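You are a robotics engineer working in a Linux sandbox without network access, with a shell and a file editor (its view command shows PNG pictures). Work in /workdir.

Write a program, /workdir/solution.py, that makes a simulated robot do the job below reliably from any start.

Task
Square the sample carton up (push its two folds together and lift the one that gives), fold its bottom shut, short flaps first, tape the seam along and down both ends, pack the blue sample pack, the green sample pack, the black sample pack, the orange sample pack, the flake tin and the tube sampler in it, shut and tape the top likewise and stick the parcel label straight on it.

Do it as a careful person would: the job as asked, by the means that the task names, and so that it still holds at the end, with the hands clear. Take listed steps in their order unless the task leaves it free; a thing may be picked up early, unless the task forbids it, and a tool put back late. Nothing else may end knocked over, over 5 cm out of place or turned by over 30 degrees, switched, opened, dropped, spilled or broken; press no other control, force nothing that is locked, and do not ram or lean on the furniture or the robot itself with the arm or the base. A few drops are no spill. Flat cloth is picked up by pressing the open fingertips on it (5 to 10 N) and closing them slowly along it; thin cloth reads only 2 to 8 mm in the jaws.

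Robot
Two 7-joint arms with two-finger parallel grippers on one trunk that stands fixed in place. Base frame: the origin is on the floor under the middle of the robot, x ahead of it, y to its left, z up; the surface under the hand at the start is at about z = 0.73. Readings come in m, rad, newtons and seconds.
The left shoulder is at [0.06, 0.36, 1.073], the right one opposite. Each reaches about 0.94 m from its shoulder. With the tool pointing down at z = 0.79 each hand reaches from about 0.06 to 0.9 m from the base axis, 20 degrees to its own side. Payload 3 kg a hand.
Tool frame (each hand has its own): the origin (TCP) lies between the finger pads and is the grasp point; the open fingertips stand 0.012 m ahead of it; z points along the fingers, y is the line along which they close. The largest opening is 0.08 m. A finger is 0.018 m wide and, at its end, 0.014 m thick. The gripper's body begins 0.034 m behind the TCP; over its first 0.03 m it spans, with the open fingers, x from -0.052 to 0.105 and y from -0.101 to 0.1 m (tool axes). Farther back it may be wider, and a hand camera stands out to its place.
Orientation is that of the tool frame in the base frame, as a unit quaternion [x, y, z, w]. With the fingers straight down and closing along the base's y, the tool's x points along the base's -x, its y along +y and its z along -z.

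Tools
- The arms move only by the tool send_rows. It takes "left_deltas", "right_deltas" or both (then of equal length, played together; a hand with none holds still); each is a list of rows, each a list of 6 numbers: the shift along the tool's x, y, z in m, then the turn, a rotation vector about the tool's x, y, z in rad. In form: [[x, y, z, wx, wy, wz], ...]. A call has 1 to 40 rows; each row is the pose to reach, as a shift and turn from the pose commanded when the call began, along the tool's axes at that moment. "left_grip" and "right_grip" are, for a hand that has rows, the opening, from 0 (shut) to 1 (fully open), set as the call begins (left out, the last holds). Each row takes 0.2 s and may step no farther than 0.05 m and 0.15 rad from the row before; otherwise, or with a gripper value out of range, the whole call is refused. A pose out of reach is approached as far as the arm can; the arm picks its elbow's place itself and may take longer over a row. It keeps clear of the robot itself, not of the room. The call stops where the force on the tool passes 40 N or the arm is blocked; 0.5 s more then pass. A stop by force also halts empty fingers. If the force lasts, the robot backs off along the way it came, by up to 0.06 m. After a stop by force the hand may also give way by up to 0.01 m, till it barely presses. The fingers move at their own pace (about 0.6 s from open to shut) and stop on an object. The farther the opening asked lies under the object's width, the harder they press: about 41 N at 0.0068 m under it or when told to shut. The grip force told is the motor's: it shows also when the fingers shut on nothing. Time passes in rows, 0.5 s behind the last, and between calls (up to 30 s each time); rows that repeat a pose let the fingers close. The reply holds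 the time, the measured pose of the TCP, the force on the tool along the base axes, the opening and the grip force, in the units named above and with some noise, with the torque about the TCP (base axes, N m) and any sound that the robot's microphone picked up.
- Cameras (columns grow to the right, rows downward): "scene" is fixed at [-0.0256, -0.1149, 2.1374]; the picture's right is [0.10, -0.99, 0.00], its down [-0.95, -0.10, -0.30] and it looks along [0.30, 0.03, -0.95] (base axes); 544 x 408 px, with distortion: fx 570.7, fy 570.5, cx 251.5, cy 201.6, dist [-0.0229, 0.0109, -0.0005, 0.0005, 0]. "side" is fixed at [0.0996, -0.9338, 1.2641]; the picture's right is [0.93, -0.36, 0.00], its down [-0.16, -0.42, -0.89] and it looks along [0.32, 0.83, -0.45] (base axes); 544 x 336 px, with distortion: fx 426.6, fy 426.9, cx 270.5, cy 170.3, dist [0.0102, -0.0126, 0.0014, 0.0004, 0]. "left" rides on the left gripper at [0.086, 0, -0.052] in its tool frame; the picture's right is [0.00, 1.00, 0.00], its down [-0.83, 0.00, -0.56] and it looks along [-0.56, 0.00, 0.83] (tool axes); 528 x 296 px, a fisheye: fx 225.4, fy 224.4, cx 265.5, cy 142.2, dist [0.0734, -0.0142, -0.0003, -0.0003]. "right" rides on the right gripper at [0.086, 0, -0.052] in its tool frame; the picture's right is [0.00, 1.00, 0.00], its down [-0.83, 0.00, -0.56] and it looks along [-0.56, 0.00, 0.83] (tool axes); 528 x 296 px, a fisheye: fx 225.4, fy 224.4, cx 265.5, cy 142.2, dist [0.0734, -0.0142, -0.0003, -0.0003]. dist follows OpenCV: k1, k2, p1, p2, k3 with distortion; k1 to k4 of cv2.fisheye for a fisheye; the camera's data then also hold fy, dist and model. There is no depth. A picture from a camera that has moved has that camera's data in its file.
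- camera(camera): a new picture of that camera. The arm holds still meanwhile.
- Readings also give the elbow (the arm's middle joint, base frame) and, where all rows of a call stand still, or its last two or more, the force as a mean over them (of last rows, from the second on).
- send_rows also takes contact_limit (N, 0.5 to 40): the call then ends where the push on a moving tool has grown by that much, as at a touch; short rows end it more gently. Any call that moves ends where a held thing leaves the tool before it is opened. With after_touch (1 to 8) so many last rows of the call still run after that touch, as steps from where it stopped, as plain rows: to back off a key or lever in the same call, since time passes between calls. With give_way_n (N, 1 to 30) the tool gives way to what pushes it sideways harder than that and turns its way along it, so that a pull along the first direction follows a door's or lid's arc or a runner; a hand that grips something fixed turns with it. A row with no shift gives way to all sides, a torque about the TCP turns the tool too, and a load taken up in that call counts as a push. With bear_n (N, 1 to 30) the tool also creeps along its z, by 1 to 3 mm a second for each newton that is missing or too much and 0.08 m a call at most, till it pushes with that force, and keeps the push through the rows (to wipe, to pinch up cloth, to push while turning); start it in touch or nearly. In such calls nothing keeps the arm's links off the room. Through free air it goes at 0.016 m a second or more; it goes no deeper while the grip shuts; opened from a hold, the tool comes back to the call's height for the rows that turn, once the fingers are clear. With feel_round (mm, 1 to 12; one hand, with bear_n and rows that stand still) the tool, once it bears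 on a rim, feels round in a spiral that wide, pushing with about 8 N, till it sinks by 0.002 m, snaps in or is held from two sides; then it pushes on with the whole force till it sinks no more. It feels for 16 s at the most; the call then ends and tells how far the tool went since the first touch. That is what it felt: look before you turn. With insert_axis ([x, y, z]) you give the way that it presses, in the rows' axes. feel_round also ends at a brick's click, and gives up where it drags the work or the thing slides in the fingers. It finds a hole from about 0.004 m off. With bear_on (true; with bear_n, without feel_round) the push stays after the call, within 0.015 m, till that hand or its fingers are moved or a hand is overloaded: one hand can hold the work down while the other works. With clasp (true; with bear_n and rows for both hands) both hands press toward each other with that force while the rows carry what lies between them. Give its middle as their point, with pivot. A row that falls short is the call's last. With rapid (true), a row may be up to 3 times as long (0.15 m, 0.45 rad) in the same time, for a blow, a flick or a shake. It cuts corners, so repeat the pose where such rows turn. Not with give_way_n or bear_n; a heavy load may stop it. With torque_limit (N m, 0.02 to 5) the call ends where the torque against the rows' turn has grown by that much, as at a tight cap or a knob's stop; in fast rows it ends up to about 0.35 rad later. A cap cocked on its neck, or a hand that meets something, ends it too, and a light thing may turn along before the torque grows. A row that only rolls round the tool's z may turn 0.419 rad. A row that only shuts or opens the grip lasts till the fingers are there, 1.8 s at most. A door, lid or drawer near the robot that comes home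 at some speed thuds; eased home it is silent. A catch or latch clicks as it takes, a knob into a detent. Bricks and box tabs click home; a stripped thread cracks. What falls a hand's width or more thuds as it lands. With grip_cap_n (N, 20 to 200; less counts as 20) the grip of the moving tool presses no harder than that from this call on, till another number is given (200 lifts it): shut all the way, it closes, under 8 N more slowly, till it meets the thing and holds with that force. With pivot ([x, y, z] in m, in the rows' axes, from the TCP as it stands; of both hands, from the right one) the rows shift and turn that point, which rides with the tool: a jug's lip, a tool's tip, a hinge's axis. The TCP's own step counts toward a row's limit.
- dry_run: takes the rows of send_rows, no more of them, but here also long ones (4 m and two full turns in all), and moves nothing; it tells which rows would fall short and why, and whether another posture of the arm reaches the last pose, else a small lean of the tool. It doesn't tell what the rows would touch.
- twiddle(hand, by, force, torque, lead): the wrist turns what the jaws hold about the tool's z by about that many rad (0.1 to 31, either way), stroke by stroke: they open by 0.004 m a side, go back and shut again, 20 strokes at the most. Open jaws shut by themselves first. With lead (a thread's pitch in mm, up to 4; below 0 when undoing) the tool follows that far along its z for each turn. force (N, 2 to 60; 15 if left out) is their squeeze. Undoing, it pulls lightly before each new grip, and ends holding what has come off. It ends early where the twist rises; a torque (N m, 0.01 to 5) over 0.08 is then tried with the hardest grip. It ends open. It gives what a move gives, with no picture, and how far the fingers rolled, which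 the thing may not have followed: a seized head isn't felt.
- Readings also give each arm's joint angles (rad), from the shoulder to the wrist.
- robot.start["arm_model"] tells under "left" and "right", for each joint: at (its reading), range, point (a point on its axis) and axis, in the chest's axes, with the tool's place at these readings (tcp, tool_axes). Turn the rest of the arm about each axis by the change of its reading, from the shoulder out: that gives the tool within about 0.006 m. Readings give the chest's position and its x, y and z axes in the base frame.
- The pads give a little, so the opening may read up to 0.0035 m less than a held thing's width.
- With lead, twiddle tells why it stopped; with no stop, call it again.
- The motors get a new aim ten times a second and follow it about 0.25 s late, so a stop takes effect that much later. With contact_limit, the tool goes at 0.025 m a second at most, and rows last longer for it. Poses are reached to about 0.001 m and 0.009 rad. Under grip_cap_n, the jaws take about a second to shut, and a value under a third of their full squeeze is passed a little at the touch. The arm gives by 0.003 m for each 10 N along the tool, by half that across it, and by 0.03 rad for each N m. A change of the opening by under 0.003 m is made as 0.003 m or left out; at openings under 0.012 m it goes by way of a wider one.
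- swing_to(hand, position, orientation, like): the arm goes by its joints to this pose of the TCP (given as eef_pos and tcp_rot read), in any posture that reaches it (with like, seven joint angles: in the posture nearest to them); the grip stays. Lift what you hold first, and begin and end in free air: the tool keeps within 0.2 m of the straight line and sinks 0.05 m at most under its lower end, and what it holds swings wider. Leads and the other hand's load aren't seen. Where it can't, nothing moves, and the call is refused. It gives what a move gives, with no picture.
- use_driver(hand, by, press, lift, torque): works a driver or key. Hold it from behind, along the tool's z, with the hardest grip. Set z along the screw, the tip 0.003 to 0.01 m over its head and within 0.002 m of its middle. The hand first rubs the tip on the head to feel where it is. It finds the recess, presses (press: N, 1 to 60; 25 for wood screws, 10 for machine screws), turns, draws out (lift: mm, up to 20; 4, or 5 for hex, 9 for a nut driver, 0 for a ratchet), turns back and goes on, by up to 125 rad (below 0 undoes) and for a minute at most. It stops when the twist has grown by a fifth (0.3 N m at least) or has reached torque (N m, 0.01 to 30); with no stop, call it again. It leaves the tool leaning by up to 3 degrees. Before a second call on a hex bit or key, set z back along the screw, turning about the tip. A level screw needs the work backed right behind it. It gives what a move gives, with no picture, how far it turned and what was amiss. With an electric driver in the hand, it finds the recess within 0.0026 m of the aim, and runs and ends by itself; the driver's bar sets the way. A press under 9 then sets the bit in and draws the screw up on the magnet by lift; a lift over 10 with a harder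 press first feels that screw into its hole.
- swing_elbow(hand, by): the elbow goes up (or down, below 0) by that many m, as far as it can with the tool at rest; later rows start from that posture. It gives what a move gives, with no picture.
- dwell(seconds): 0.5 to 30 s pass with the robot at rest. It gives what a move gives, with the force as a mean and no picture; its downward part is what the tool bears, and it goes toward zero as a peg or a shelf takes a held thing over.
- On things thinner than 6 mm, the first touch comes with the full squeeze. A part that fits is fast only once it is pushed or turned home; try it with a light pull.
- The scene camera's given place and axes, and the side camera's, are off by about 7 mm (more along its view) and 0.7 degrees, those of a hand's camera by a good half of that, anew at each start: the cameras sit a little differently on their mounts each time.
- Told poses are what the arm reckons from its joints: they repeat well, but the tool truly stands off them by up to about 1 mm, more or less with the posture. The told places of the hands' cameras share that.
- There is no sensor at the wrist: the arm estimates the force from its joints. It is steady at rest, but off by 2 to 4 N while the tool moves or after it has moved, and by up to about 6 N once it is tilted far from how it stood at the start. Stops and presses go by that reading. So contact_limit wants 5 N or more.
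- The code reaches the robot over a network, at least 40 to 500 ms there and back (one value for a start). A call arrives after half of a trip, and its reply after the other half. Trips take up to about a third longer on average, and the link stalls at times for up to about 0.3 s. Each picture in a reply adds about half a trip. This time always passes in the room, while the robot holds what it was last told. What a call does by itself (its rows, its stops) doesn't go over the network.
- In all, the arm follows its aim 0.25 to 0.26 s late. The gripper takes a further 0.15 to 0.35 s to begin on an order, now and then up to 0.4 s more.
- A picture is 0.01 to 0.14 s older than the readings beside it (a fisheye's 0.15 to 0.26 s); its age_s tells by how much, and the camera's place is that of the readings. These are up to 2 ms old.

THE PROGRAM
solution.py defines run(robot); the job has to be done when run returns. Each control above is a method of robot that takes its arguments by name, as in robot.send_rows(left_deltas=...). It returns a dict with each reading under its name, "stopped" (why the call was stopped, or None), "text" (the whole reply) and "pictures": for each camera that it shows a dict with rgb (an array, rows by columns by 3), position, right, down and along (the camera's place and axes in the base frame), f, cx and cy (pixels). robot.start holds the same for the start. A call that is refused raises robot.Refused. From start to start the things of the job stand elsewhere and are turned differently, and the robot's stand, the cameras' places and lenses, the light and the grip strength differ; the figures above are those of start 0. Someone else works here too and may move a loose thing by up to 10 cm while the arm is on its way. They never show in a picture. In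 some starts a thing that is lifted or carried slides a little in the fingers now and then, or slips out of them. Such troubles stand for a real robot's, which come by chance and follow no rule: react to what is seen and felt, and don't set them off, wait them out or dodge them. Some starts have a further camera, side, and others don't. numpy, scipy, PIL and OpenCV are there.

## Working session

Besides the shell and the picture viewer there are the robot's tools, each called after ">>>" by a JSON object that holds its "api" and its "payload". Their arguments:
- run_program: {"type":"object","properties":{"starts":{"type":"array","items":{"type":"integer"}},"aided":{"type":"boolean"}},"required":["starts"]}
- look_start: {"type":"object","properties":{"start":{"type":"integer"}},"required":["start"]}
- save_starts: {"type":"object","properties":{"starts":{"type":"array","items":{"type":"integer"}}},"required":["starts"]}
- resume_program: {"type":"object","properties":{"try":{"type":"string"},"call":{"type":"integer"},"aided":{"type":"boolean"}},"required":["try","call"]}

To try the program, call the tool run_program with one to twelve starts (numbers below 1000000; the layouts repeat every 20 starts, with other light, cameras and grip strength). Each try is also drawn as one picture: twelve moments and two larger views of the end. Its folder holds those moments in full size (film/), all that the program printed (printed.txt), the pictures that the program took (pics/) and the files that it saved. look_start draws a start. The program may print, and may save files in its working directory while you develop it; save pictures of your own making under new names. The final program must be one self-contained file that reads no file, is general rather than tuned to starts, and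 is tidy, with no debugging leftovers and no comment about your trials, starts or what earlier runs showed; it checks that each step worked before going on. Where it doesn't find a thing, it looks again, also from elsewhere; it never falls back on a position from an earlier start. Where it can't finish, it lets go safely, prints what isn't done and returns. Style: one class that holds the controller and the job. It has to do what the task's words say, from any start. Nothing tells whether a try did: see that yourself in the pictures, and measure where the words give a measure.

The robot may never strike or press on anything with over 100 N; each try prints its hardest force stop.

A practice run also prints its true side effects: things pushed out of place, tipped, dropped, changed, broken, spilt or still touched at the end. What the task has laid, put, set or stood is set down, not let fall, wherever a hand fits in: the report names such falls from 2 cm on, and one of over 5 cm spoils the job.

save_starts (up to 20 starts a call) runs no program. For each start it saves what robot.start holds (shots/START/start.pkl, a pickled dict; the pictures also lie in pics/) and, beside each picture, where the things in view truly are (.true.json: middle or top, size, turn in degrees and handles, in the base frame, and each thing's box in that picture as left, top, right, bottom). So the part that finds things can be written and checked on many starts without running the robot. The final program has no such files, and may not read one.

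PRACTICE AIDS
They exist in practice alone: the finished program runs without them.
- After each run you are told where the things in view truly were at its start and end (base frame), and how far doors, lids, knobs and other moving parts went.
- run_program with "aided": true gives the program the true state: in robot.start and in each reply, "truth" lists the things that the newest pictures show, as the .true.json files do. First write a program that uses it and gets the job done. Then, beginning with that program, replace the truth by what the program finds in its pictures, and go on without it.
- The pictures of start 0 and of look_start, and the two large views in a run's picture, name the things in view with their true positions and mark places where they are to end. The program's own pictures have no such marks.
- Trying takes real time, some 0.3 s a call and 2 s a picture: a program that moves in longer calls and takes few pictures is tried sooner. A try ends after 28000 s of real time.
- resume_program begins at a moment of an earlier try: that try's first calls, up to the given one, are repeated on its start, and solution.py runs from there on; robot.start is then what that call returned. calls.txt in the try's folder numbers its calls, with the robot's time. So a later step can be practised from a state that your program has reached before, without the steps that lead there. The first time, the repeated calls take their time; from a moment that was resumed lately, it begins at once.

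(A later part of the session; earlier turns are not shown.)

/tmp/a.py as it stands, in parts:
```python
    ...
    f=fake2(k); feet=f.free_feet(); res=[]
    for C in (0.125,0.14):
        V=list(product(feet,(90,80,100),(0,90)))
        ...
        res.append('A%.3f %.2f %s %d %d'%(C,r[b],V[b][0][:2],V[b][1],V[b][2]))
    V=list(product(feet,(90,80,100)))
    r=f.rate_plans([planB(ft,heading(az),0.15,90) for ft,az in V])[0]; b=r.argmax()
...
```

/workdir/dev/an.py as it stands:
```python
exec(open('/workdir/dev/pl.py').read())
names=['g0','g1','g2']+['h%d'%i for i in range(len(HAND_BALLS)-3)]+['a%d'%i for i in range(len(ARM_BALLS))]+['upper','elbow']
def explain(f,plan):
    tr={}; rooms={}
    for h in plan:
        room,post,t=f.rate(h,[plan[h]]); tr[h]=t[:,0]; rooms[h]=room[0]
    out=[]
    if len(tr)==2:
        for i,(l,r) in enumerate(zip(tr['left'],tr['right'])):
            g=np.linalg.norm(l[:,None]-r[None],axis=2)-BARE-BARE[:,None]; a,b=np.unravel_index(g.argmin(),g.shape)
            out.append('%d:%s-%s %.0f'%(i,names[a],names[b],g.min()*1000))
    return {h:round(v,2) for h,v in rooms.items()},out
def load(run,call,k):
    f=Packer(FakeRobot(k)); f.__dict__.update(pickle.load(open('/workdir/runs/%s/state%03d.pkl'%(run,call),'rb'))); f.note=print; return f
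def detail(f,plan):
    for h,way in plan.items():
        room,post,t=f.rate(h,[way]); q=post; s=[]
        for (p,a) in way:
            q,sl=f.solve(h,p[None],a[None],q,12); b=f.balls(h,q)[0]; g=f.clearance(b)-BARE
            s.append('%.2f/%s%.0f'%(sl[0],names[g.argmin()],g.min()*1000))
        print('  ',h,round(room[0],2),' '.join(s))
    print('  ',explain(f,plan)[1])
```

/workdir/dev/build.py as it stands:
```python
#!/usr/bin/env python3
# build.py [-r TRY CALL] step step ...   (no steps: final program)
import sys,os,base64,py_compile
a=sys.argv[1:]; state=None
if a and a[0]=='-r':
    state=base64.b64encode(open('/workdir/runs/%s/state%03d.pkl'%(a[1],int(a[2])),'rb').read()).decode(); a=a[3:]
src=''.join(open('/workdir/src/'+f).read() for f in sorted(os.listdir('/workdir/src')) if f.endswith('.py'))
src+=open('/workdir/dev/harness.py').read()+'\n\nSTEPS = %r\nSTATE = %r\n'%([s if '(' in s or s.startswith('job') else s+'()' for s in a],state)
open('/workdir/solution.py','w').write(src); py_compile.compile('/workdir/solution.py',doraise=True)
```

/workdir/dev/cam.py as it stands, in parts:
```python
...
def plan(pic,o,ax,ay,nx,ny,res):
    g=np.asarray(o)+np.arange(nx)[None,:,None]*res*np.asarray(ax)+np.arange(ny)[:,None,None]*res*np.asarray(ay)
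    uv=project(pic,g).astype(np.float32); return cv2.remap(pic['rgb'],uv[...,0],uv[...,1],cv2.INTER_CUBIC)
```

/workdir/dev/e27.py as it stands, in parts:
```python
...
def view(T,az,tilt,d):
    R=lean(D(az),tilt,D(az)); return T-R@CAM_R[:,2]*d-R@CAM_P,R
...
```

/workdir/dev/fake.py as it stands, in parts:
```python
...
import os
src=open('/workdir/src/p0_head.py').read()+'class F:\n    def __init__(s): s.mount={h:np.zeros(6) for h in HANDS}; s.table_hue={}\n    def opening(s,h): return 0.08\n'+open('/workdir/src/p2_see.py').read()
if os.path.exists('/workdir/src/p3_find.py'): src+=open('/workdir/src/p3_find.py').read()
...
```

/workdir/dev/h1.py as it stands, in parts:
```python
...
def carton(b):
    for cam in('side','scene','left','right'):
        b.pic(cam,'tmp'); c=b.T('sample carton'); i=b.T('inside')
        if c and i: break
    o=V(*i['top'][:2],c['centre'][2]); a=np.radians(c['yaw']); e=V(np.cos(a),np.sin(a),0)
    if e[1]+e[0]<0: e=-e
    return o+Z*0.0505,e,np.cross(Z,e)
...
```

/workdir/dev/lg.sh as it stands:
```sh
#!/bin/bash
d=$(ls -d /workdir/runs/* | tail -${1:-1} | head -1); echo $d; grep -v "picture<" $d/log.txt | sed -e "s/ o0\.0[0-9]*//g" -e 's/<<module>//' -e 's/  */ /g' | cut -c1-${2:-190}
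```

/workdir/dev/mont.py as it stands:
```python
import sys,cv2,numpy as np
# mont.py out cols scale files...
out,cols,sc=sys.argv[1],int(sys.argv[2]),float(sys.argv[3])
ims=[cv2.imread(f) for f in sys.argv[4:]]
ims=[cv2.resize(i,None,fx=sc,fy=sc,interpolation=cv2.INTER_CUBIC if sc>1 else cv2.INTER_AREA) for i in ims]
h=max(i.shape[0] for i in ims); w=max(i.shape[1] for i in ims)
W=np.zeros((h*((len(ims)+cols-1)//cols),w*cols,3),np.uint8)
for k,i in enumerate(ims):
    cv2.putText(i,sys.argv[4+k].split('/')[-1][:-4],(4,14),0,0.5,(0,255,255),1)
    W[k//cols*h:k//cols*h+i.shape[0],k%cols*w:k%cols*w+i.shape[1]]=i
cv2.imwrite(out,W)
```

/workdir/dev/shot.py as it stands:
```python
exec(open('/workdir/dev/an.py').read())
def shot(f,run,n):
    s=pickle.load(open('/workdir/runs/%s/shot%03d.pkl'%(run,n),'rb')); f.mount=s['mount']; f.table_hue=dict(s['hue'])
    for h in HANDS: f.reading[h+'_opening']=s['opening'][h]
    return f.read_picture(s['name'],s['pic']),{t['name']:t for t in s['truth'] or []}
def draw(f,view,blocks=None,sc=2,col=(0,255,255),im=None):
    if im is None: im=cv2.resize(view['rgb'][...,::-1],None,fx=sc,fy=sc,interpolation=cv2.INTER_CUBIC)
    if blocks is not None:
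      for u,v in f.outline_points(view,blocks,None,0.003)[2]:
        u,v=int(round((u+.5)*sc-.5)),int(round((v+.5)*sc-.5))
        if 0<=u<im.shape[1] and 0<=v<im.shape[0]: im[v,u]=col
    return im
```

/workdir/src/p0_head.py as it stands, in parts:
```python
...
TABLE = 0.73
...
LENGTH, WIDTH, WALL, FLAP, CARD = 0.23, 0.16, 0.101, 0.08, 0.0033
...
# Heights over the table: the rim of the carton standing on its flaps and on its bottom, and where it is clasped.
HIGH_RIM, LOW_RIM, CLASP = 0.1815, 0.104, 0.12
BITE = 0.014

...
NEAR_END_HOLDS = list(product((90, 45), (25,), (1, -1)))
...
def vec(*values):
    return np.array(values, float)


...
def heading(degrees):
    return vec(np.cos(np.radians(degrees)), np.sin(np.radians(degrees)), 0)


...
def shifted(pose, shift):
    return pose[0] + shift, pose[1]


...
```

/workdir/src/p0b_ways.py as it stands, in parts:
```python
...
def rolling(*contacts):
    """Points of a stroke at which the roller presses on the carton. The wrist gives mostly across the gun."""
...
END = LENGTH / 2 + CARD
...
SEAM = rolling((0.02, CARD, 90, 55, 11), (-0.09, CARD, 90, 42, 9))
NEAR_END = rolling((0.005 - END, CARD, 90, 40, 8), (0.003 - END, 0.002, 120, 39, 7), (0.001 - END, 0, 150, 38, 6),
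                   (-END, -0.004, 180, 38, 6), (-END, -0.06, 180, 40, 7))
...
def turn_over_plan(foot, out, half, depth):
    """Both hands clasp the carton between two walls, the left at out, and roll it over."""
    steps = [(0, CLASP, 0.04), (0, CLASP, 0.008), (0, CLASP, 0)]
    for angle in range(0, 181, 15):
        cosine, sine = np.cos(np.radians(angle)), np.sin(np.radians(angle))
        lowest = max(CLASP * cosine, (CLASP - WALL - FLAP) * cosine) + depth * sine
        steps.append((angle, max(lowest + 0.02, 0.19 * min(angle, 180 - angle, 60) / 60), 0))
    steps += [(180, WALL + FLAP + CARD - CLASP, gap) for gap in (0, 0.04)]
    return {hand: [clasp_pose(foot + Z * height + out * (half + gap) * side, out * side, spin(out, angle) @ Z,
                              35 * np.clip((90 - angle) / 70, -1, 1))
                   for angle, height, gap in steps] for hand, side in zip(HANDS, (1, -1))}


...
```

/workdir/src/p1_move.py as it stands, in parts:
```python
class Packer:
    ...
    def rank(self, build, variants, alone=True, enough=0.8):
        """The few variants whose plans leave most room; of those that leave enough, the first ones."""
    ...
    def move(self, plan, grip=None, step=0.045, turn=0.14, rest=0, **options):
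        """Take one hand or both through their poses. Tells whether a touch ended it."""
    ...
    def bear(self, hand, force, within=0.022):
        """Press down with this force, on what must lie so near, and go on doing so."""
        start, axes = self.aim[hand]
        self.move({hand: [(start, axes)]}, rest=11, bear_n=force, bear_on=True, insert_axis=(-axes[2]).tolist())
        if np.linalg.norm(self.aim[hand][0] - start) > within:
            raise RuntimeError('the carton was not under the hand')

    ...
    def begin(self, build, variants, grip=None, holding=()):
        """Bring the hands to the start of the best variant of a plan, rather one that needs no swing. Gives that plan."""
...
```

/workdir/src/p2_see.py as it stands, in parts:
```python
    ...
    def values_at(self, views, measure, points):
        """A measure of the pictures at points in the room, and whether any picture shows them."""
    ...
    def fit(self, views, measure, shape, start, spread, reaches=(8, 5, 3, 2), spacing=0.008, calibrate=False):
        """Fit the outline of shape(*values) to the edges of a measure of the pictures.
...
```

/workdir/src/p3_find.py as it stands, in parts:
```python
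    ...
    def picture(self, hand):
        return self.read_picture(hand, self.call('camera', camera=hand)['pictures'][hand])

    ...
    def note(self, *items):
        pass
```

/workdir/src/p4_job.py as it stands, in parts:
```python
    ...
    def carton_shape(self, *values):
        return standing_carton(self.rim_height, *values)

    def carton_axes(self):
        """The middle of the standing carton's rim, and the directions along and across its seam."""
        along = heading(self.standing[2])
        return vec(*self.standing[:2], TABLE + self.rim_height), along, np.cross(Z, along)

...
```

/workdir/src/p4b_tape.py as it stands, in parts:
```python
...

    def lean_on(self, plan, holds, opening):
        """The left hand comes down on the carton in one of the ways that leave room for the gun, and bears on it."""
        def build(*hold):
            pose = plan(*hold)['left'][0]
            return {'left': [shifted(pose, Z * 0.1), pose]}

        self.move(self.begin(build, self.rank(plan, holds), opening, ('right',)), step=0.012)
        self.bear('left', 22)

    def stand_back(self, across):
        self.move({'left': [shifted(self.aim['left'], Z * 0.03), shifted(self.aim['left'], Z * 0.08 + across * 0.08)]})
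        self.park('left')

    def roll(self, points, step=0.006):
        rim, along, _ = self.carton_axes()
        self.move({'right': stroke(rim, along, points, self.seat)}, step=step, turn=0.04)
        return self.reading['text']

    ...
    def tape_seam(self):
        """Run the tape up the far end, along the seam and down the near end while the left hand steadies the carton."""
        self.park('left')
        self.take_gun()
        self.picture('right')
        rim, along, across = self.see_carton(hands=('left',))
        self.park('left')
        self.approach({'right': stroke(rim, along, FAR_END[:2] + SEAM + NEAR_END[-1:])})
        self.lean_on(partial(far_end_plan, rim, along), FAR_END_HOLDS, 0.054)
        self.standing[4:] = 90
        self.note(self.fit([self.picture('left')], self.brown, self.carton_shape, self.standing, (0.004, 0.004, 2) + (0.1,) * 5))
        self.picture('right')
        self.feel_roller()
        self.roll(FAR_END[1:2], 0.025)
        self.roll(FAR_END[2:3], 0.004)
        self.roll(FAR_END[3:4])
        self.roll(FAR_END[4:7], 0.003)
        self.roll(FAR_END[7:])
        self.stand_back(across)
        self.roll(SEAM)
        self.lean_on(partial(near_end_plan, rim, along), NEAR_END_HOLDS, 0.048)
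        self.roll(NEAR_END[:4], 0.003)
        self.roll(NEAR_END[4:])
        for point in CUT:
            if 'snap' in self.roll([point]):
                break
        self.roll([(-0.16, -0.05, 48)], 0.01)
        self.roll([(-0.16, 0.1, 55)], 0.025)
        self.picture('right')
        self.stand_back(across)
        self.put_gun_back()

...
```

```bash
cd /workdir && sed -i 's/for C in (0.125,0.14)/for C in (0.11,0.118)/; s/^    V=list(product(feet,(90,80,100)))$/    print(k,res,flush=True); continue/' /tmp/a.py && (python3 /tmp/a.py > /tmp/a.out &) ; cat > /tmp/b.py <<'E'
exec(open('/workdir/dev/shot.py').read())
f=load('058_start6',115,6)
v,T=shot(f,'058_start6',80)
g=vec(0.4825,-0.0581,38.29,90.9,90,90,90,90)
for reaches in ((8,5,3,2),(20,14,10,6,4,3,2),(30,20,14,10,6,4,3,2)):
    val,sh=f.fit([v],f.brown,f.carton_shape,g,(0.01,0.01,4,0.5)+(0.1,)*4,reaches); print(val,sh)
rim=vec(*val[:2],TABLE+HIGH_RIM+CARD); along=heading(val[2]); across=np.cross(Z,along)
offs=np.arange(-0.025,0.0251,0.0005); t=np.linspace(0,1,45)
pts=rim+along*((t-0.5)*0.21)[:,None]+across*(offs[:,None,None]*(1-t)+offs[None,:,None]*t)[...,None]
L,seen=f.values_at([v],lambda w:w['light']-cv2.blur(w['light'],(9,9)),pts.reshape(-1,45,3)); L=L.mean(1).reshape(len(offs),-1)
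a,b=np.unravel_index(L.argmin(),L.shape); print(offs[a],offs[b],L.min(),np.median(L),seen.mean())
mid=rim+across*(offs[a]+offs[b])/2; print(mid,val[2]+np.degrees((offs[b]-offs[a])/0.21))
print(T['sample carton'],T['sample carton inside'])
cv2.imwrite('/workdir/v/m.png',draw(f,v,f.carton_shape(*val)))
E
python3 /tmp/b.py; sleep 60; cat /tmp/a.out
```

```text
[ 0.49  -0.071 40.706 90.863 90.    90.    90.    90.   ] 0.43157894736842106
[ 0.494 -0.073 40.386 90.852 90.    90.    90.    90.   ] 0.6601941747572816
[ 0.494 -0.073 40.445 90.854 90.    90.    90.    90.   ] 0.6601941747572816
0.002500000000000023 0.0075000000000000275 -0.2885756932199001 0.0021433241949934097 0.8754174427343725
[ 0.491 -0.069  0.915] 41.80938188072722
{'name': 'sample carton', 'centre': [0.436, -0.011, 0.861], 'size': [0.23, 0.101, 0.004], 'yaw': -138.0, 'tilt': 90, 'foot_top_z': [0.811, 0.912]} {'name': 'sample carton inside', 'top': [0.491, -0.071, 0.906], 'size': [0.218, 0.148], 'yaw': -138.0}
0 ['A0.110 0.33 [ 0.434 -0.106] 100 90', 'A0.118 0.39 [ 0.434 -0.106] 100 90']
2 ['A0.110 0.18 [ 0.346 -0.099] 90 90', 'A0.118 0.34 [ 0.346 -0.099] 90 90']
3 ['A0.110 0.52 [ 0.404 -0.04 ] 100 90', 'A0.118 0.63 [ 0.404 -0.04 ] 100 90']
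4 ['A0.110 -0.17 [ 0.362 -0.023] 100 90', 'A0.118 0.10 [ 0.362 -0.023] 100 90']
5 ['A0.110 0.33 [ 0.379 -0.164] 80 90', 'A0.118 0.36 [ 0.354 -0.139] 90 90']
6 ['A0.110 0.34 [ 0.407 -0.138] 80 90', 'A0.118 0.47 [ 0.407 -0.138] 80 90']
8 ['A0.110 0.33 [ 0.431 -0.078] 100 90', 'A0.118 0.39 [ 0.431 -0.078] 100 90']
9 ['A0.110 0.23 [ 0.598 -0.046] 100 90', 'A0.118 0.32 [ 0.598 -0.046] 100 90']
12 ['A0.110 0.35 [ 0.426 -0.037] 80 90', 'A0.118 0.47 [ 0.426 -0.037] 80 90']
13 ['A0.110 0.95 [ 0.45  -0.003] 80 90', 'A0.118 0.76 [ 0.425 -0.003] 90 90']
```

View /workdir/v/m.png

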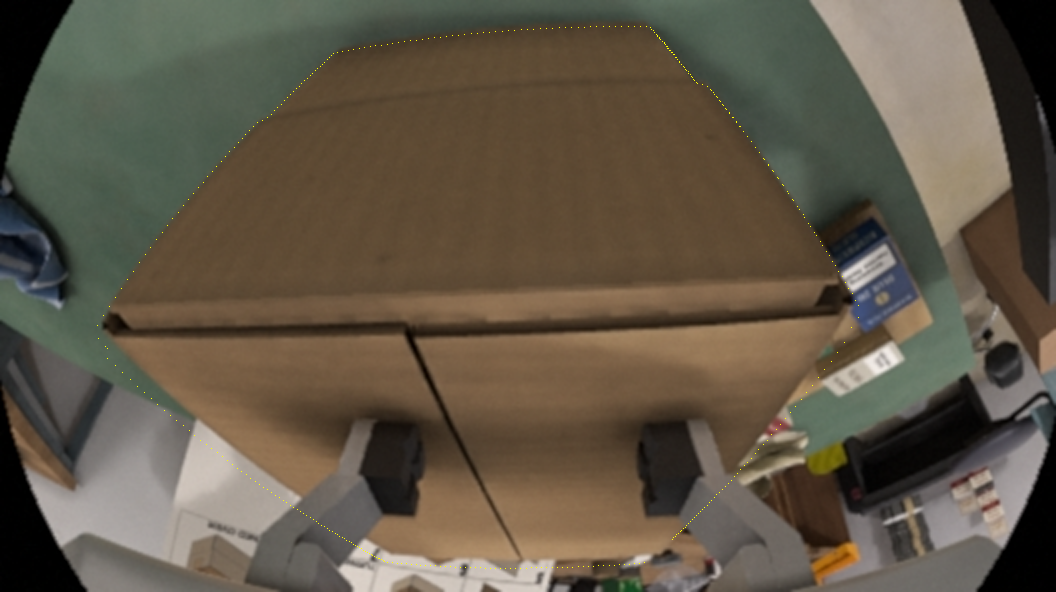

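```bash
cd /workdir && cat /tmp/a.out | tail -3; python3 - <<'E'
s=open('src/p0_head.py').read()
s=s.replace("0.1815, 0.104, 0.12\n","0.1815, 0.104, 0.123\n")
open('src/p0_head.py','w').write(s)
s=open('src/p0b_ways.py').read()
s=s.replace("35 * np.clip((90 - angle) / 70, -1, 1))","18 * np.clip((90 - angle) / 60, -1, 1))")
s=s.replace("steps = [(0, CLASP, 0.04), (0, CLASP, 0.008), (0, CLASP, 0)]","steps = [(0, CLASP, 0.03), (0, CLASP, 0.008), (0, CLASP, 0)]").replace("for gap in (0, 0.04)]","for gap in (0, 0.03)]")
open('src/p0b_ways.py','w').write(s)
s=open('src/p4b_tape.py').read()
a=s.index('    def lean_on('); b=s.index('    def stand_back(')
s=s[:a]+'''    def lean_on(self, plan, holds, angles):
        """The left hand comes down on the carton in one of the ways that leave room for the gun, and bears on it.

        Its fingers follow the long flaps through these angles: fingers that slid on them would drag the carton.
        """
        def build(*hold):
            pose = plan(*hold)['left'][0]
            return {'left': [shifted(pose, Z * 0.1), pose]}

        low = self.begin(build, self.rank(plan, holds), 0.078, ('right',))['left'][1]
        for angle in np.radians(angles):
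            width = WIDTH - 2 * (0.068 * np.sin(angle) - CARD * np.cos(angle))
            self.move({'left': [shifted(low, Z * (0.068 * np.cos(angle) - 0.002))]}, width, 0.015)
        self.bear('left', 22)

    def see_seam(self):
        """Tell from the left hand's picture, as it holds the flaps shut, just where the carton and its seam are."""
        views = [self.picture('left')]
        self.standing = self.fit(views, self.brown, self.carton_shape, np.r_[self.standing[:4], [90] * 4],
                                 (0.01, 0.01, 4) + (0.1,) * 5, (24, 16, 10, 6, 4, 3, 2))[0]
        rim, along, across = self.carton_axes()
        ends, part = np.array(list(product(np.arange(-0.015, 0.0151, 0.0005), repeat=2))), np.linspace(0, 1, 45)[:, None]
        lines = rim + Z * CARD + along * (part - 0.5) * 0.21 + across * (ends @ np.c_[1 - part, part].T)[..., None]
        light = self.values_at(views, lambda view: view['light'] - cv2.blur(view['light'], (9, 9)), lines)[0].mean(1)
        near, far = ends[light.argmin()]
        self.note('seam', self.standing, near, far, light.min())
        if light.min() < -0.06:
            self.standing[:3] += (*across[:2] * (near + far) / 2, np.degrees((far - near) / 0.21))
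        self.note('seam', self.standing)

'''+s[b:]
s=s.replace("""FAR_END_HOLDS, 0.054)
        self.standing[4:] = 90
        self.note(self.fit([self.picture('left')], self.brown, self.carton_shape, self.standing, (0.004, 0.004, 2) + (0.1,) * 5))
        self.picture('right')
""","""FAR_END_HOLDS, (40, 48, 56, 64, 72, 80, 88))
        self.see_seam()
        self.picture('right')
""")
s=s.replace("""        self.lean_on(partial(near_end_plan, rim, along), NEAR_END_HOLDS, 0.048)""","""        self.lean_on(partial(near_end_plan, *self.carton_axes()[:2]), NEAR_END_HOLDS, (60, 88))""")
open('src/p4b_tape.py','w').write(s)
E
python3 dev/build.py -r 056_start6 60 tape_seam turn_over
```

```text
15 ['A0.110 0.24 [0.42  0.006] 100 90', 'A0.118 0.33 [0.42  0.006] 100 90']
17 ['A0.110 0.44 [ 0.688 -0.038] 80 90', 'A0.118 0.53 [ 0.688 -0.038] 80 90']
18 ['A0.110 0.43 [0.593 0.005] 80 90', 'A0.118 0.52 [0.593 0.005] 80 90']
```

>>> {"api": "resume_program", "payload": {"try": "056_start6", "call": 60, "aided": true}}

```text
start 6: the program ran to its end; ended at 280 s after 47 calls; force stops 1, the hardest at 46 N; side effects: wj carton front bottom is still touched; wj gun is still touched; picture: runs/059_start6/film.png
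truly, at the start (base frame, m): sample carton middle [0.462, -0.043, 0.732], turned -86.0 degrees; sample pack middle [0.351, 0.16, 0.752], turned 0.0 degrees; sample carton inside top [0.417, -0.046, 0.813], turned -86.0 degrees; sample pack middle [0.439, 0.16, 0.752], turned 0.0 degrees; sample pack middle [0.527, 0.16, 0.752], turned 0.0 degrees; sample pack middle [0.615, 0.16, 0.752], turned 0.0 degrees; flake tin middle [0.402, 0.282, 0.753], turned -90.0 degrees; tube sampler middle [0.552, 0.282, 0.757], turned -90.0 degrees; parcel label middle [0.527, -0.57, 0.805], turned -89.0 degrees; sample board middle [0.482, 0.212, 0.735], turned -90.0 degrees; sample carton back top flap middle [0.564, -0.196, 0.741], turned to 0.1 degrees (shut 90.0, open 0.0); sample carton back wall middle [0.473, -0.202, 0.741], turned to 178.0 degrees (shut 90.0, open 0.0); red tape gun middle [0.509, -0.404, 0.759], turned -8.0 degrees; sample carton right wall middle [0.475, -0.237, 0.735], turned to 2.0 degrees (shut 90.0, open 0.0); muslin middle [0.663, 0.44, 0.752], its own corners [[0.67, 0.476, 0.731], [0.763, 0.472, 0.75], [0.599, 0.44, 0.772], [0.529, 0.456, 0.735]], 20% lying open; sample carton back bottom flap middle [0.382, -0.209, 0.741], turned to 0.1 degrees (shut 90.0, open 0.0)
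truly, at the end (base frame, m): sample carton middle [0.436, 0.009, 0.861], turned -142.0 degrees; sample pack middle [0.349, 0.167, 0.752], turned 0.0 degrees; sample carton inside top [0.487, -0.055, 0.906], turned -142.0 degrees; sample pack middle [0.437, 0.167, 0.752], turned 0.0 degrees; sample pack middle [0.613, 0.166, 0.752], turned 0.0 degrees; flake tin middle [0.402, 0.288, 0.753], turned -90.0 degrees; tube sampler middle [0.552, 0.287, 0.757], turned -90.0 degrees; parcel label middle [0.527, -0.57, 0.805], turned -89.0 degrees; sample carton left bottom flap middle [0.546, -0.008, 0.908], turned to 90.0 degrees (shut 90.0, open 0.0); sample carton front bottom flap middle [0.461, -0.023, 0.912], turned to 90.3 degrees (shut 90.0, open 0.0); red tape gun middle [0.316, -0.186, 1.034], turned 37.0 degrees; sample carton left wall middle [0.578, 0.017, 0.861], turned to 89.8 degrees (shut 90.0, open 0.0); sample carton back bottom flap middle [0.512, -0.088, 0.912], turned to 90.3 degrees (shut 90.0, open 0.0); sample carton right bottom flap middle [0.427, -0.102, 0.908], turned to 90.0 degrees (shut 90.0, open 0.0); sample carton back wall middle [0.537, -0.12, 0.861], turned to 90.2 degrees (shut 90.0, open 0.0); sample carton front top flap middle [0.436, 0.01, 0.77], turned to -0.6 degrees (shut 90.0, open 0.0)
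truly, parts that move: sample carton back top flap turns from 90 (shut) to 0 (open) degrees: 0.1 at the start, 0.1 to 2.7 on the way, 1.6 at the end; sample carton back wall turns from 90 (shut) to 0 (open) degrees: 178 at the start, 90.1 to 178 on the way, 90.2 at the end; sample carton right wall turns from 90 (shut) to 0 (open) degrees: 2 at the start, 2 to 89.9 on the way, 89.8 at the end; sample carton back bottom flap turns from 90 (shut) to 0 (open) degrees: 0.1 at the start, 0.1 to 90.3 on the way, 90.3 at the end; sample carton front bottom flap turns from 90 (shut) to 0 (open) degrees: 43.8 at the start, 43.8 to 90.3 on the way, 90.3 at the end; sample carton right bottom flap turns from 90 (shut) to 0 (open) degrees: 86.8 at the start, 86.8 to 90.1 on the way, 90 at the end; sample carton left bottom flap turns from 90 (shut) to 0 (open) degrees: 87 at the start, 87 to 90.1 on the way, 90 at the end; sample carton left wall turns from 90 (shut) to 0 (open) degrees: 89.5 at the start, 89.5 to 89.8 on the way, 89.8 at the end
FAILED in tape_seam() RuntimeError('stopped in row 3 (right hand): the force on the tool passed its limit at 46 N (the readings are from after the stop); the commanded pose is now the measured one') [('tape_seam', 1217), ('roll', 1180), ('move', 530)]
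```

```bash
cd /workdir; dev/lg.sh 1 170 | grep -v "elbow\|rank" | tail -n +18; d=$(ls -d runs/* | tail -1); python3 dev/mont.py v/m.png 2 1.3 $(ls $d/pics/*.png | tail -4)
```

```text
#76 213s glide<begin<lean_on l p[ 0.4224 -0.1053 1.0322] F[-0.3 -1.7 -1.4] 
#78 215s lean_on<tape_seam l p[ 0.4221 -0.1045 0.981 ] F[ 0.1 -0.2 -0.4] 
#79 217s lean_on<tape_seam l p[ 0.4223 -0.1048 0.9751] F[-0.8 -1. 0.8] 
 T bB=46 fB=48 c=[0.431,0.007,0.861],-142.0,90 in=[0.481,-0.057,0.906]
#80 218s lean_on<tape_seam l p[ 0.4226 -0.1055 0.9681] F[0.3 0. 3.2] 
 T bB=54 fB=56 lB=88 rB=88
#81 219s lean_on<tape_seam l p[ 0.422 -0.105 0.961] F[-2.1 -1.4 2.4] 
 T bB=61 fB=62 c=[0.431,0.008,0.861],-142.0,90
#82 220s lean_on<tape_seam l p[ 0.4224 -0.1053 0.9522] F[-2. -0.3 2.8] 
 T bB=69 fB=70 lB=89 in=[0.481,-0.056,0.906]
#83 222s lean_on<tape_seam l p[ 0.4226 -0.1055 0.9438] F[-0.8 -1.4 5.9] 
 T bB=76 fB=77 rB=89
#84 223s lean_on<tape_seam l p[ 0.4225 -0.105 0.9341] F[-0.3 0.2 6.3] 
 T bB=84 fB=85 c=[0.43,0.009,0.861],-142.0,90 in=[0.48,-0.056,0.906]
#85 226s bear<lean_on<tape_seam l p[ 0.4237 -0.1062 0.9267] F[ 0.7 1.5 22.5] 
 T bB=90 fB=90 lB=90 rB=90 c=[0.432,0.007,0.861],-142.0,90 in=[0.482,-0.058,0.906]
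 T bT=3 gun=[0.631,0.06,1.153],36.0,90,inhand[0.04370.0002-0.0026]
seam [ 0.4838 -0.0598 34.2773 91.0902 90. 90. 90. 90. ] -0.004 0.008 -0.312
seam [ 0.4828 -0.0583 37.4149 91.0902 90. 90. 90. 90. ]
#88 229s feel_roller<tape_seam r p[ 0.5834 -0.0357 1.1328] F[-2.3 -1.7 -2.8] 
#89 232s feel_roller<tape_seam r p[ 0.5833 -0.0353 1.1204] F[-2. -0.4 -0.1] stopped in row 10 (right hand): the force on the tool changed by as much as was asked; the com
roller 0.0
#90 234s roll<feel_roller<tape_seam r p[0.6222 0.0504 1.1331] F[-2.9 -1.6 -3.3] 
#91 235s roll<tape_seam r p[0.6236 0.0516 1.0444] F[-1.2 -1.8 -3.4] 
#92 237s roll<tape_seam r p[0.6054 0.0378 1.0456] F[ 0.3 2. -2.7] 
 T c=[0.432,0.007,0.862],-142.0,90
#93 239s roll<tape_seam r p[0.603 0.0348 1.1001] F[ 2.4 1.2 -2.7] heard: rip, rip
 T c=[0.431,0.006,0.862],-142.0,90 in=[0.481,-0.059,0.907]
#94 243s roll<tape_seam r p[0.5775 0.016 1.1184] F[-0.6 -0.4 -2. ] heard: rip
 T c=[0.432,0.007,0.861],-142.0,90 in=[0.482,-0.058,0.906]
#95 246s roll<tape_seam r p[ 0.5181 -0.0285 1.1178] F[ 0.1 -0.1 6. ] heard: rip
 T bT=2 c=[0.431,0.007,0.861],-142.0,90
#96 247s stand_back<tape_seam l p[ 0.3727 -0.0421 0.9962] F[-0.1 -0.5 -1.2] heard: rip
 T fT=1 c=[0.431,0.008,0.861],-142.0,90 in=[0.481,-0.057,0.906]
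#97 249s glide<rise<park l p[ 0.3732 -0.0424 1.0701] F[-1. -0.9 -2.1] 
#98 253s glide<park<stand_back l p[0.4217 0.4996 1.0993] F[-0.2 0.2 0.2] 
#100 263s roll<tape_seam r p[ 0.3354 -0.1691 1.0798] F[ 0.6 -1.6 5.2] heard: rip, rip, rip, rip, rip
#101 264s roll<tape_seam r p[ 0.3123 -0.1869 1.0738] F[-0.6 -0.6 4.5] heard: rip
#102 268s glide<begin<lean_on l p[0.5131 0.0177 1.031 ] F[ 0.1 -2.1 -0.6] 
#103 271s lean_on<tape_seam l p[0.5136 0.0146 0.9623] F[ 0.5 -1.2 -0.3] 
#104 272s lean_on<tape_seam l p[0.514 0.0148 0.9305] F[-0.1 -0.8 0.5] 
#105 275s bear<lean_on<tape_seam l p[0.5146 0.0138 0.9278] F[-1.9 -1.4 21.8] 
 T fT=0 c=[0.432,0.007,0.861],-142.0,90 in=[0.482,-0.058,0.906]
#106 279s roll<tape_seam r p[ 0.2753 -0.214 1.0589] F[-16.7 -12.8 23.6] heard: rip
#107 280s roll<tape_seam r p[ 0.2755 -0.2139 1.0499] F[-0.8 -1.7 -4.6] stopped in row 3 (right hand): the force on the tool passed its limit at 46 N (the readings are fro
 T fT=-1 c=[0.436,0.009,0.861],-142.0,90 in=[0.487,-0.055,0.906]
FAILED RuntimeError('stopped in row 3 (right hand): the force on the tool passed its limit at 46 N (the readings are from after the stop); the commanded pose is now the m
```

View /workdir/v/m.png

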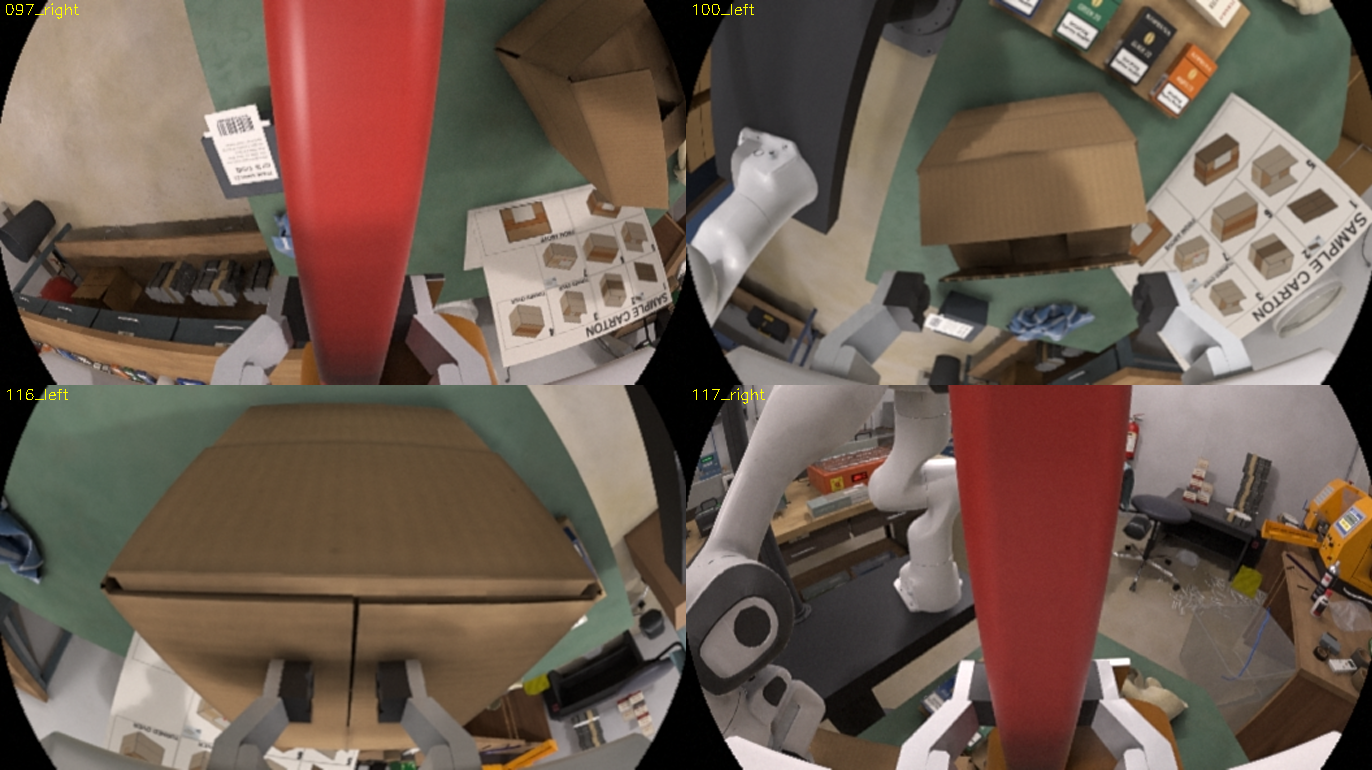

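```bash
cd /workdir && grep -l "snap\|0.1285" dev/e2*.py; cat dev/e23.py | head -60; head -c 3000 runs/029_start6/printed.txt
```

```text
dev/e21.py
dev/e22.py
dev/e23.py
def run(robot):
    b=B(robot)
    o=V(0.454,-0.123,0.9115); e=V(np.cos(np.radians(50)),np.sin(np.radians(50)),0); n=np.cross(Z,e); E=np.c_[e,n,Z]
    def rol():
        p,R=b.pose('right'); G=R@frame(-Z,x=-X).T; return p-G@(PG-ROL)
    def st(tag): print(tag,((rol()-o)@E).round(4),'FR',(b.force('right')@E).round(1),b.last['stopped'] or '')
    def press(d,F,way=None):
        kw=dict(bear_n=F,insert_axis=[float(v) for v in b.cmd['right'][1].T@d])
        return b.way('right',way,step=0.007,**kw) if way else b.go('right',hold=12,**kw)
    RL=frame(lean(n,30,n)[:,2],x=-e)
    def hold(s):
        b.go('left',*tcp(o+e*s+n*0.02+Z*0.05,RL)); b.go('left',*tcp(o+e*s+n*0.02+Z*0.01,RL),step=0.01,hold=1); b.go('left',hold=12,bear_n=20,bear_on=True)
    b.go('left',*tcp(o+e*0.28+Z*0.1,lean(e,55,-e))); b.pic('left','l0')
    b.go('left',*tcp(o+e*0.15+Z*0.1,RL))
    hold(0.07)
    b.go('right',*gunpose(o-e*0.138-Z*0.008,e,35),step=0.02,hold=2); st('free'); f0=b.force('right')@e
    s=-0.134
    for k in range(8):
        s+=0.002; b.go('right',*gunpose(o+e*s-Z*0.008,e,35),hold=2); st('s')
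        if f0-b.force('right')@e>5: break
    for z in (-0.03,-0.06):
        b.go('right',*gunpose(o+e*s+Z*z,e,35),step=0.007,hold=2); st('w')
    for pt in (40,44,48,52,56):
        b.go('right',*gunpose(o+e*s-Z*0.06,e,pt),turn=0.05,hold=2); st(pt)
        if 'snap' in b.last['text']: break
    b.go('right',*gunpose(o-e*0.16-Z*0.05,e,45),step=0.01); b.go('right',*gunpose(o-e*0.16+Z*0.1,e,60),step=0.02,hold=2); b.pic('side','s0')
free [-0.1382  0.001  -0.0085] FR [-3.9  0.6 -4.1] 
s [-0.1322 -0.0004 -0.0086] FR [-3.6 -0.2 -4.1] 
s [-0.1304  0.0004 -0.0087] FR [-3.1 -0.  -4.1] 
s [-0.1288  0.0006 -0.0087] FR [-4.3  1.5 -4.9] 
   ! heard: rip
s [-0.1284  0.0006 -0.0094] FR [-6.7  1.9 -4.8] 
s [-0.1279  0.0006 -0.0108] FR [-9.9  1.6 -4.2] 
   ! heard: rip
w [-0.1281 -0.     -0.0321] FR [-8.5  0.7 -3.1] 
   ! heard: rip
w [-0.1276  0.0004 -0.0626] FR [-7.8 -0.4 -3.4] 
40 [-0.1275  0.     -0.0622] FR [-5.9 -0.5 -3.2] 
44 [-0.1274  0.0011 -0.0616] FR [-7.4 -0.5 -3.8] 
   ! heard: snap
48 [-0.1279  0.0001 -0.062 ] FR [-7.2  1.3 -2.6] 
```

```bash
cd /workdir && python3 - <<'E'
s=open('src/p0b_ways.py').read()
a=s.index('NEAR_END = '); b=s.index('CUT = ')
s=s[:a]+'''NEAR_END = (rolling((0.005 - END, CARD, 90, 40, 8), (0.003 - END, 0.002, 120, 38, 3)) + [(-0.134, 0.003, 37), (-0.137, -0.008, 36)]
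            + rolling((-END, -0.008, 180, 36, 6), (-END, -0.06, 180, 40, 7)))
'''+s[b:]
open('src/p0b_ways.py','w').write(s)
s=open('src/p4b_tape.py').read()
s=s.replace("""        self.roll(NEAR_END[:4], 0.003)
        self.roll(NEAR_END[4:])
""","""        self.roll(NEAR_END[:2], 0.003)
        self.roll(NEAR_END[2:4], 0.003)
        self.roll(NEAR_END[4:5], 0.003)
        self.roll(NEAR_END[5:])
""")
open('src/p4b_tape.py','w').write(s)
E
python3 dev/build.py -r 056_start6 60 tape_seam turn_over
```

```text
(no output)
```

>>> {"api": "resume_program", "payload": {"try": "056_start6", "call": 60, "aided": true}}

```text
start 6: the program ran to its end; ended at 363 s after 84 calls; force stops 0; side effects: none; picture: runs/060_start6/film.png
truly, at the start (base frame, m): sample carton middle [0.462, -0.043, 0.732], turned -86.0 degrees; sample pack middle [0.351, 0.16, 0.752], turned 0.0 degrees; sample carton inside top [0.417, -0.046, 0.813], turned -86.0 degrees; sample pack middle [0.439, 0.16, 0.752], turned 0.0 degrees; sample pack middle [0.527, 0.16, 0.752], turned 0.0 degrees; sample pack middle [0.615, 0.16, 0.752], turned 0.0 degrees; flake tin middle [0.402, 0.282, 0.753], turned -90.0 degrees; tube sampler middle [0.552, 0.282, 0.757], turned -90.0 degrees; parcel label middle [0.527, -0.57, 0.805], turned -89.0 degrees; sample board middle [0.482, 0.212, 0.735], turned -90.0 degrees; sample carton back top flap middle [0.564, -0.196, 0.741], turned to 0.1 degrees (shut 90.0, open 0.0); sample carton back wall middle [0.473, -0.202, 0.741], turned to 178.0 degrees (shut 90.0, open 0.0); red tape gun middle [0.509, -0.404, 0.759], turned -8.0 degrees; sample carton right wall middle [0.475, -0.237, 0.735], turned to 2.0 degrees (shut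 90.0, open 0.0); muslin middle [0.663, 0.44, 0.752], its own corners [[0.67, 0.476, 0.731], [0.763, 0.472, 0.75], [0.599, 0.44, 0.772], [0.529, 0.456, 0.735]], 20% lying open; sample carton back bottom flap middle [0.382, -0.209, 0.741], turned to 0.1 degrees (shut 90.0, open 0.0)
truly, at the end (base frame, m): sample carton middle [0.447, -0.041, 0.861], turned 174.0 degrees; sample pack middle [0.349, 0.167, 0.752], turned 0.0 degrees; sample carton inside top [0.438, -0.122, 0.906], turned 174.0 degrees; sample pack middle [0.437, 0.167, 0.752], turned 0.0 degrees; sample pack middle [0.525, 0.167, 0.752], turned 0.0 degrees; sample pack middle [0.613, 0.166, 0.752], turned 0.0 degrees; flake tin middle [0.402, 0.288, 0.753], turned -90.0 degrees; tube sampler middle [0.552, 0.287, 0.757], turned -90.0 degrees; parcel label middle [0.527, -0.57, 0.805], turned -89.0 degrees; sample carton front bottom flap middle [0.443, -0.082, 0.912], turned to 90.2 degrees (shut 90.0, open 0.0); sample carton back bottom flap middle [0.433, -0.163, 0.912], turned to 90.2 degrees (shut 90.0, open 0.0); sample carton right bottom flap middle [0.362, -0.114, 0.908], turned to 89.9 degrees (shut 90.0, open 0.0); sample carton back wall middle [0.428, -0.204, 0.861], turned to 90.2 degrees (shut 90.0, open 0.0); sample carton left bottom flap middle [0.513, -0.131, 0.908], turned to 89.9 degrees (shut 90.0, open 0.0); sample carton right wall middle [0.322, -0.11, 0.861], turned to 89.8 degrees (shut 90.0, open 0.0); sample carton left wall middle [0.554, -0.136, 0.861], turned to 89.8 degrees (shut 90.0, open 0.0)
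truly, parts that move: sample carton back top flap turns from 90 (shut) to 0 (open) degrees: 0.1 at the start, 0.1 to 4.5 on the way, 1.4 at the end; sample carton back wall turns from 90 (shut) to 0 (open) degrees: 178 at the start, 90.2 to 178 on the way, 90.2 at the end; sample carton right wall turns from 90 (shut) to 0 (open) degrees: 2 at the start, 2 to 89.8 on the way, 89.8 at the end; sample carton back bottom flap turns from 90 (shut) to 0 (open) degrees: 0.1 at the start, 0.1 to 90.3 on the way, 90.2 at the end; sample carton front bottom flap turns from 90 (shut) to 0 (open) degrees: 43.8 at the start, 43.8 to 90.3 on the way, 90.2 at the end; sample carton right bottom flap turns from 90 (shut) to 0 (open) degrees: 86.8 at the start, 86.8 to 90.1 on the way, 89.9 at the end; sample carton left bottom flap turns from 90 (shut) to 0 (open) degrees: 87 at the start, 87 to 90.1 on the way, 89.9 at the end; sample carton left wall turns from 90 (shut) to 0 (open) degrees: 89.5 at the start, 89.5 to 89.8 on the way, 89.8 at the end
tape_seam() done: call 121 t=306 cpu 2.0
turn_over() done: call 144 t=363 cpu 3.8
```

```bash
cd /workdir; dev/lg.sh 1 170 | grep -v "elbow\|rank" | tail -n +54; d=$(ls -d runs/* | tail -1); python3 dev/mont.py v/m.png 2 1.3 $(ls $d/pics/*.png | tail -4)
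```

```text
 T fT=2 c=[0.431,0.008,0.861],-142.0,90 in=[0.481,-0.057,0.906]
#97 248s glide<rise<park l p[ 0.3726 -0.0441 1.0697] F[-0.9 -1.1 -1.6] 
#98 252s glide<park<stand_back l p[0.4184 0.4999 1.0996] F[-0.3 -1.3 -0.4] 
 T bT=1
#100 262s roll<tape_seam r p[ 0.3353 -0.1707 1.0792] F[-0.7 -1.4 4.1] heard: rip, rip, rip, rip, rip, rip
#101 264s roll<tape_seam r p[ 0.3116 -0.1886 1.0743] F[-2.7 -1.9 5.6] heard: rip
#102 267s glide<begin<lean_on l p[0.5143 0.0163 1.0294] F[ 0.2 0.4 -1.4] 
 T fT=1
#103 269s lean_on<tape_seam l p[0.5143 0.0155 0.9629] F[ 0.1 -0.7 -0.2] 
#104 270s lean_on<tape_seam l p[0.5141 0.0161 0.9308] F[-0.2 -2.3 -0.9] 
#105 273s bear<lean_on<tape_seam l p[0.5152 0.0154 0.9282] F[-1.3 -0.7 21.7] 
 T fT=0 c=[0.432,0.007,0.861],-142.0,90 in=[0.482,-0.058,0.906]
#106 276s roll<tape_seam r p[ 0.281 -0.2119 1.0661] F[-3.8 -2.7 3.4] heard: rip
 T c=[0.432,0.006,0.861],-142.0,90
#107 279s roll<tape_seam r p[ 0.266 -0.2239 1.0403] F[-2.3 -1.5 -3.7] 
#108 281s roll<tape_seam r p[ 0.2738 -0.2183 1.044 ] F[-6.9 -5. -3.8] heard: rip
 T c=[0.432,0.006,0.862],-142.0,90 in=[0.483,-0.058,0.906]
#109 283s roll<tape_seam r p[ 0.2833 -0.2109 1.0016] F[-7.9 -5.1 -2.5] heard: rip
 T c=[0.432,0.006,0.861],-142.0,90
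#110 284s roll<tape_seam r p[ 0.298 -0.1997 1.0149] F[-8.3 -5.8 -0.7] heard: snap
 T c=[0.432,0.006,0.861],-141.0,90
#111 286s roll<tape_seam r p[ 0.2734 -0.2184 1.0234] F[-1. -2.1 -3. ] 
#112 288s roll<tape_seam r p[ 0.2888 -0.2065 1.1852] F[-3.5 -1.4 -4. ] 
 T gun=[0.325,-0.181,1.153],41.0,91,inhand[0.04140.0002-0.0036]
#114 289s stand_back<tape_seam l p[0.4653 0.0781 0.9958] F[ 0.7 -1.5 -1.8] 
 T fT=2 c=[0.431,0.007,0.861],-141.0,90 in=[0.482,-0.056,0.906]
#115 290s glide<rise<park l p[0.4651 0.078 1.0686] F[ 1.2 -0.9 -1. ] 
#116 293s glide<park<stand_back l p[0.4192 0.5001 1.0998] F[-0.9 0.5 1. ] 
#117 297s glide<approach<put_gun_back r p[ 0.4528 -0.4139 1.1041] F[-1. -2.3 -3.1] 
#118 300s put_gun_back<tape_seam r p[ 0.4536 -0.4145 0.7821] F[-1.7 -1.4 -2.4] 
#119 302s put_gun_back<tape_seam r p[ 0.4545 -0.4141 0.7576] F[-0.8 0.5 -0.5] stopped in row 7 (right hand): the force on the tool changed by as much as was asked; the co
#120 304s squeeze<put_gun_back<tape_seam r p[ 0.4543 -0.4146 0.7573] F[-0.5 -0.5 2.7] 
#121 306s put_gun_back<tape_seam r p[ 0.4565 -0.4142 0.8874] F[-1. -1.3 1.2] 
==== turn_over()
#122 312s glide<approach<work_astride l p[ 0.5521 -0.0058 1.0218] F[-1.7 1. 0.6] r p[ 0.418 -0.1149 1.0252] F[-1.4 0.2 1.2] 
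#123 314s work_astride<turn_over l p[ 0.553 -0.0046 0.9387] F[0. 0.3 0.3] r p[ 0.4135 -0.1119 0.9389] F[1.4 0.1 1.8] 
#124 315s work_astride<turn_over l p[ 0.5531 -0.0051 0.9274] F[-2.9 0.3 8. ] r p[ 0.4141 -0.112 0.9274] F[-0.9 -3.5 10.7] 
 T in=[0.482,-0.057,0.906]
#125 316s work_astride<turn_over 
#126 321s work_astride<turn_over l p[ 0.569 -0.152 0.9273] F[-1.8 4.1 5.2] r p[ 0.3949 -0.122 0.9272] F[-0.3 -5.4 14.1] 
 T bT=3 c=[0.491,-0.049,0.861],174.0,90 in=[0.483,-0.13,0.906]
#127 323s work_astride<turn_over l p[ 0.5835 -0.1551 1.0245] F[-3.9 0.4 0.7] r p[ 0.3788 -0.1193 1.0235] F[ 0.2 -0.9 2.2] 
 T bT=2 c=[0.49,-0.048,0.861],174.0,90 in=[0.482,-0.129,0.906]
#129 328s glide<begin<look l p[ 0.4169 -0.0278 1.1105] F[-0.5 0.5 -0.2] r p[ 0.418 -0.2481 1.1112] F[-1.4 -0.3 2.7] 
 T fT=0
refit [ 0.4806 -0.1284 -6.1713 90.4129 92.2365 90. 90.8997 90. ] 0.78
#132 333s glide<approach<turn_over l p[ 0.4943 -0.0027 1.0069] F[ 1.2 -1.7 0. ] r p[ 0.4666 -0.2551 1.0067] F[ 0. -0.3 -0.1] 
#134 338s turn_over l p[ 0.4924 -0.0226 0.8578] F[ 2. -0.9 -1.5] r p[ 0.4686 -0.2341 0.8578] F[-1. -2.2 1.4] 
#135 341s turn_over l p[ 0.4919 -0.0312 0.8567] F[2.6 8.3 0.1] r p[ 0.4705 -0.2254 0.8572] F[ -0.5 -11.4 1.7] 
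 T bT=1 c=[0.491,-0.047,0.861],174.0,90 in=[0.482,-0.128,0.906]
#136 342s turn_over l p[ 0.4915 -0.0315 0.8767] F[ 2. 9.4 -0.5] r p[ 0.4698 -0.2252 0.8776] F[ -1.8 -10.9 0.6] 
#137 348s turn_over l p[ 0.4899 -0.0337 0.9202] F[1.7 7.6 1.5] r p[ 0.4697 -0.2232 0.9204] F[ -3.7 -11.1 5.3] 
 T bT=0 c=[0.465,-0.044,0.886],173.0,90 in=[0.467,-0.127,0.929]
#138 353s turn_over l p[ 0.4924 -0.0317 0.8147] F[2.2 7.6 5.6] r p[ 0.4697 -0.2257 0.8112] F[-2. -8.4 0.3] 
 T fT=-1 c=[0.452,-0.043,0.861],174.0,90 in=[0.443,-0.125,0.906]
#139 355s turn_over l p[ 0.489 -0.0346 0.7931] F[0.9 3.8 0.2] r p[ 0.4699 -0.223 0.7948] F[-2.1 -5.4 0.3] 
 T bT=4 fT=5 c=[0.426,-0.041,0.879],174.0,90 in=[0.409,-0.121,0.923]
#140 356s turn_over l p[ 0.4948 -0.0032 0.7964] F[ 1.2 -2.1 -1.8] r p[ 0.4677 -0.2529 0.7961] F[ 1.2 -2.4 -0.2] 
 T bT=1 fT=1 c=[0.447,-0.041,0.861],174.0,90 in=[0.438,-0.122,0.906]
#141 358s turn_over l p[ 0.4942 -0.0025 0.996 ] F[ 0.1 -2.2 -0.7] r p[ 0.4669 -0.2542 0.9956] F[-0.5 -0.9 -0.3] 
#142 363s glide<begin<look l p[ 0.4171 -0.0198 1.0593] F[ 0.6 0.2 -1.5] r p[ 0.4175 -0.2375 1.0596] F[-1.1 -2.6 1.4] 
refit [ 0.4354 -0.1223 -6.9107 90.6699 4.2239 3.3967 -1.3731 0.6373] 0.633
```

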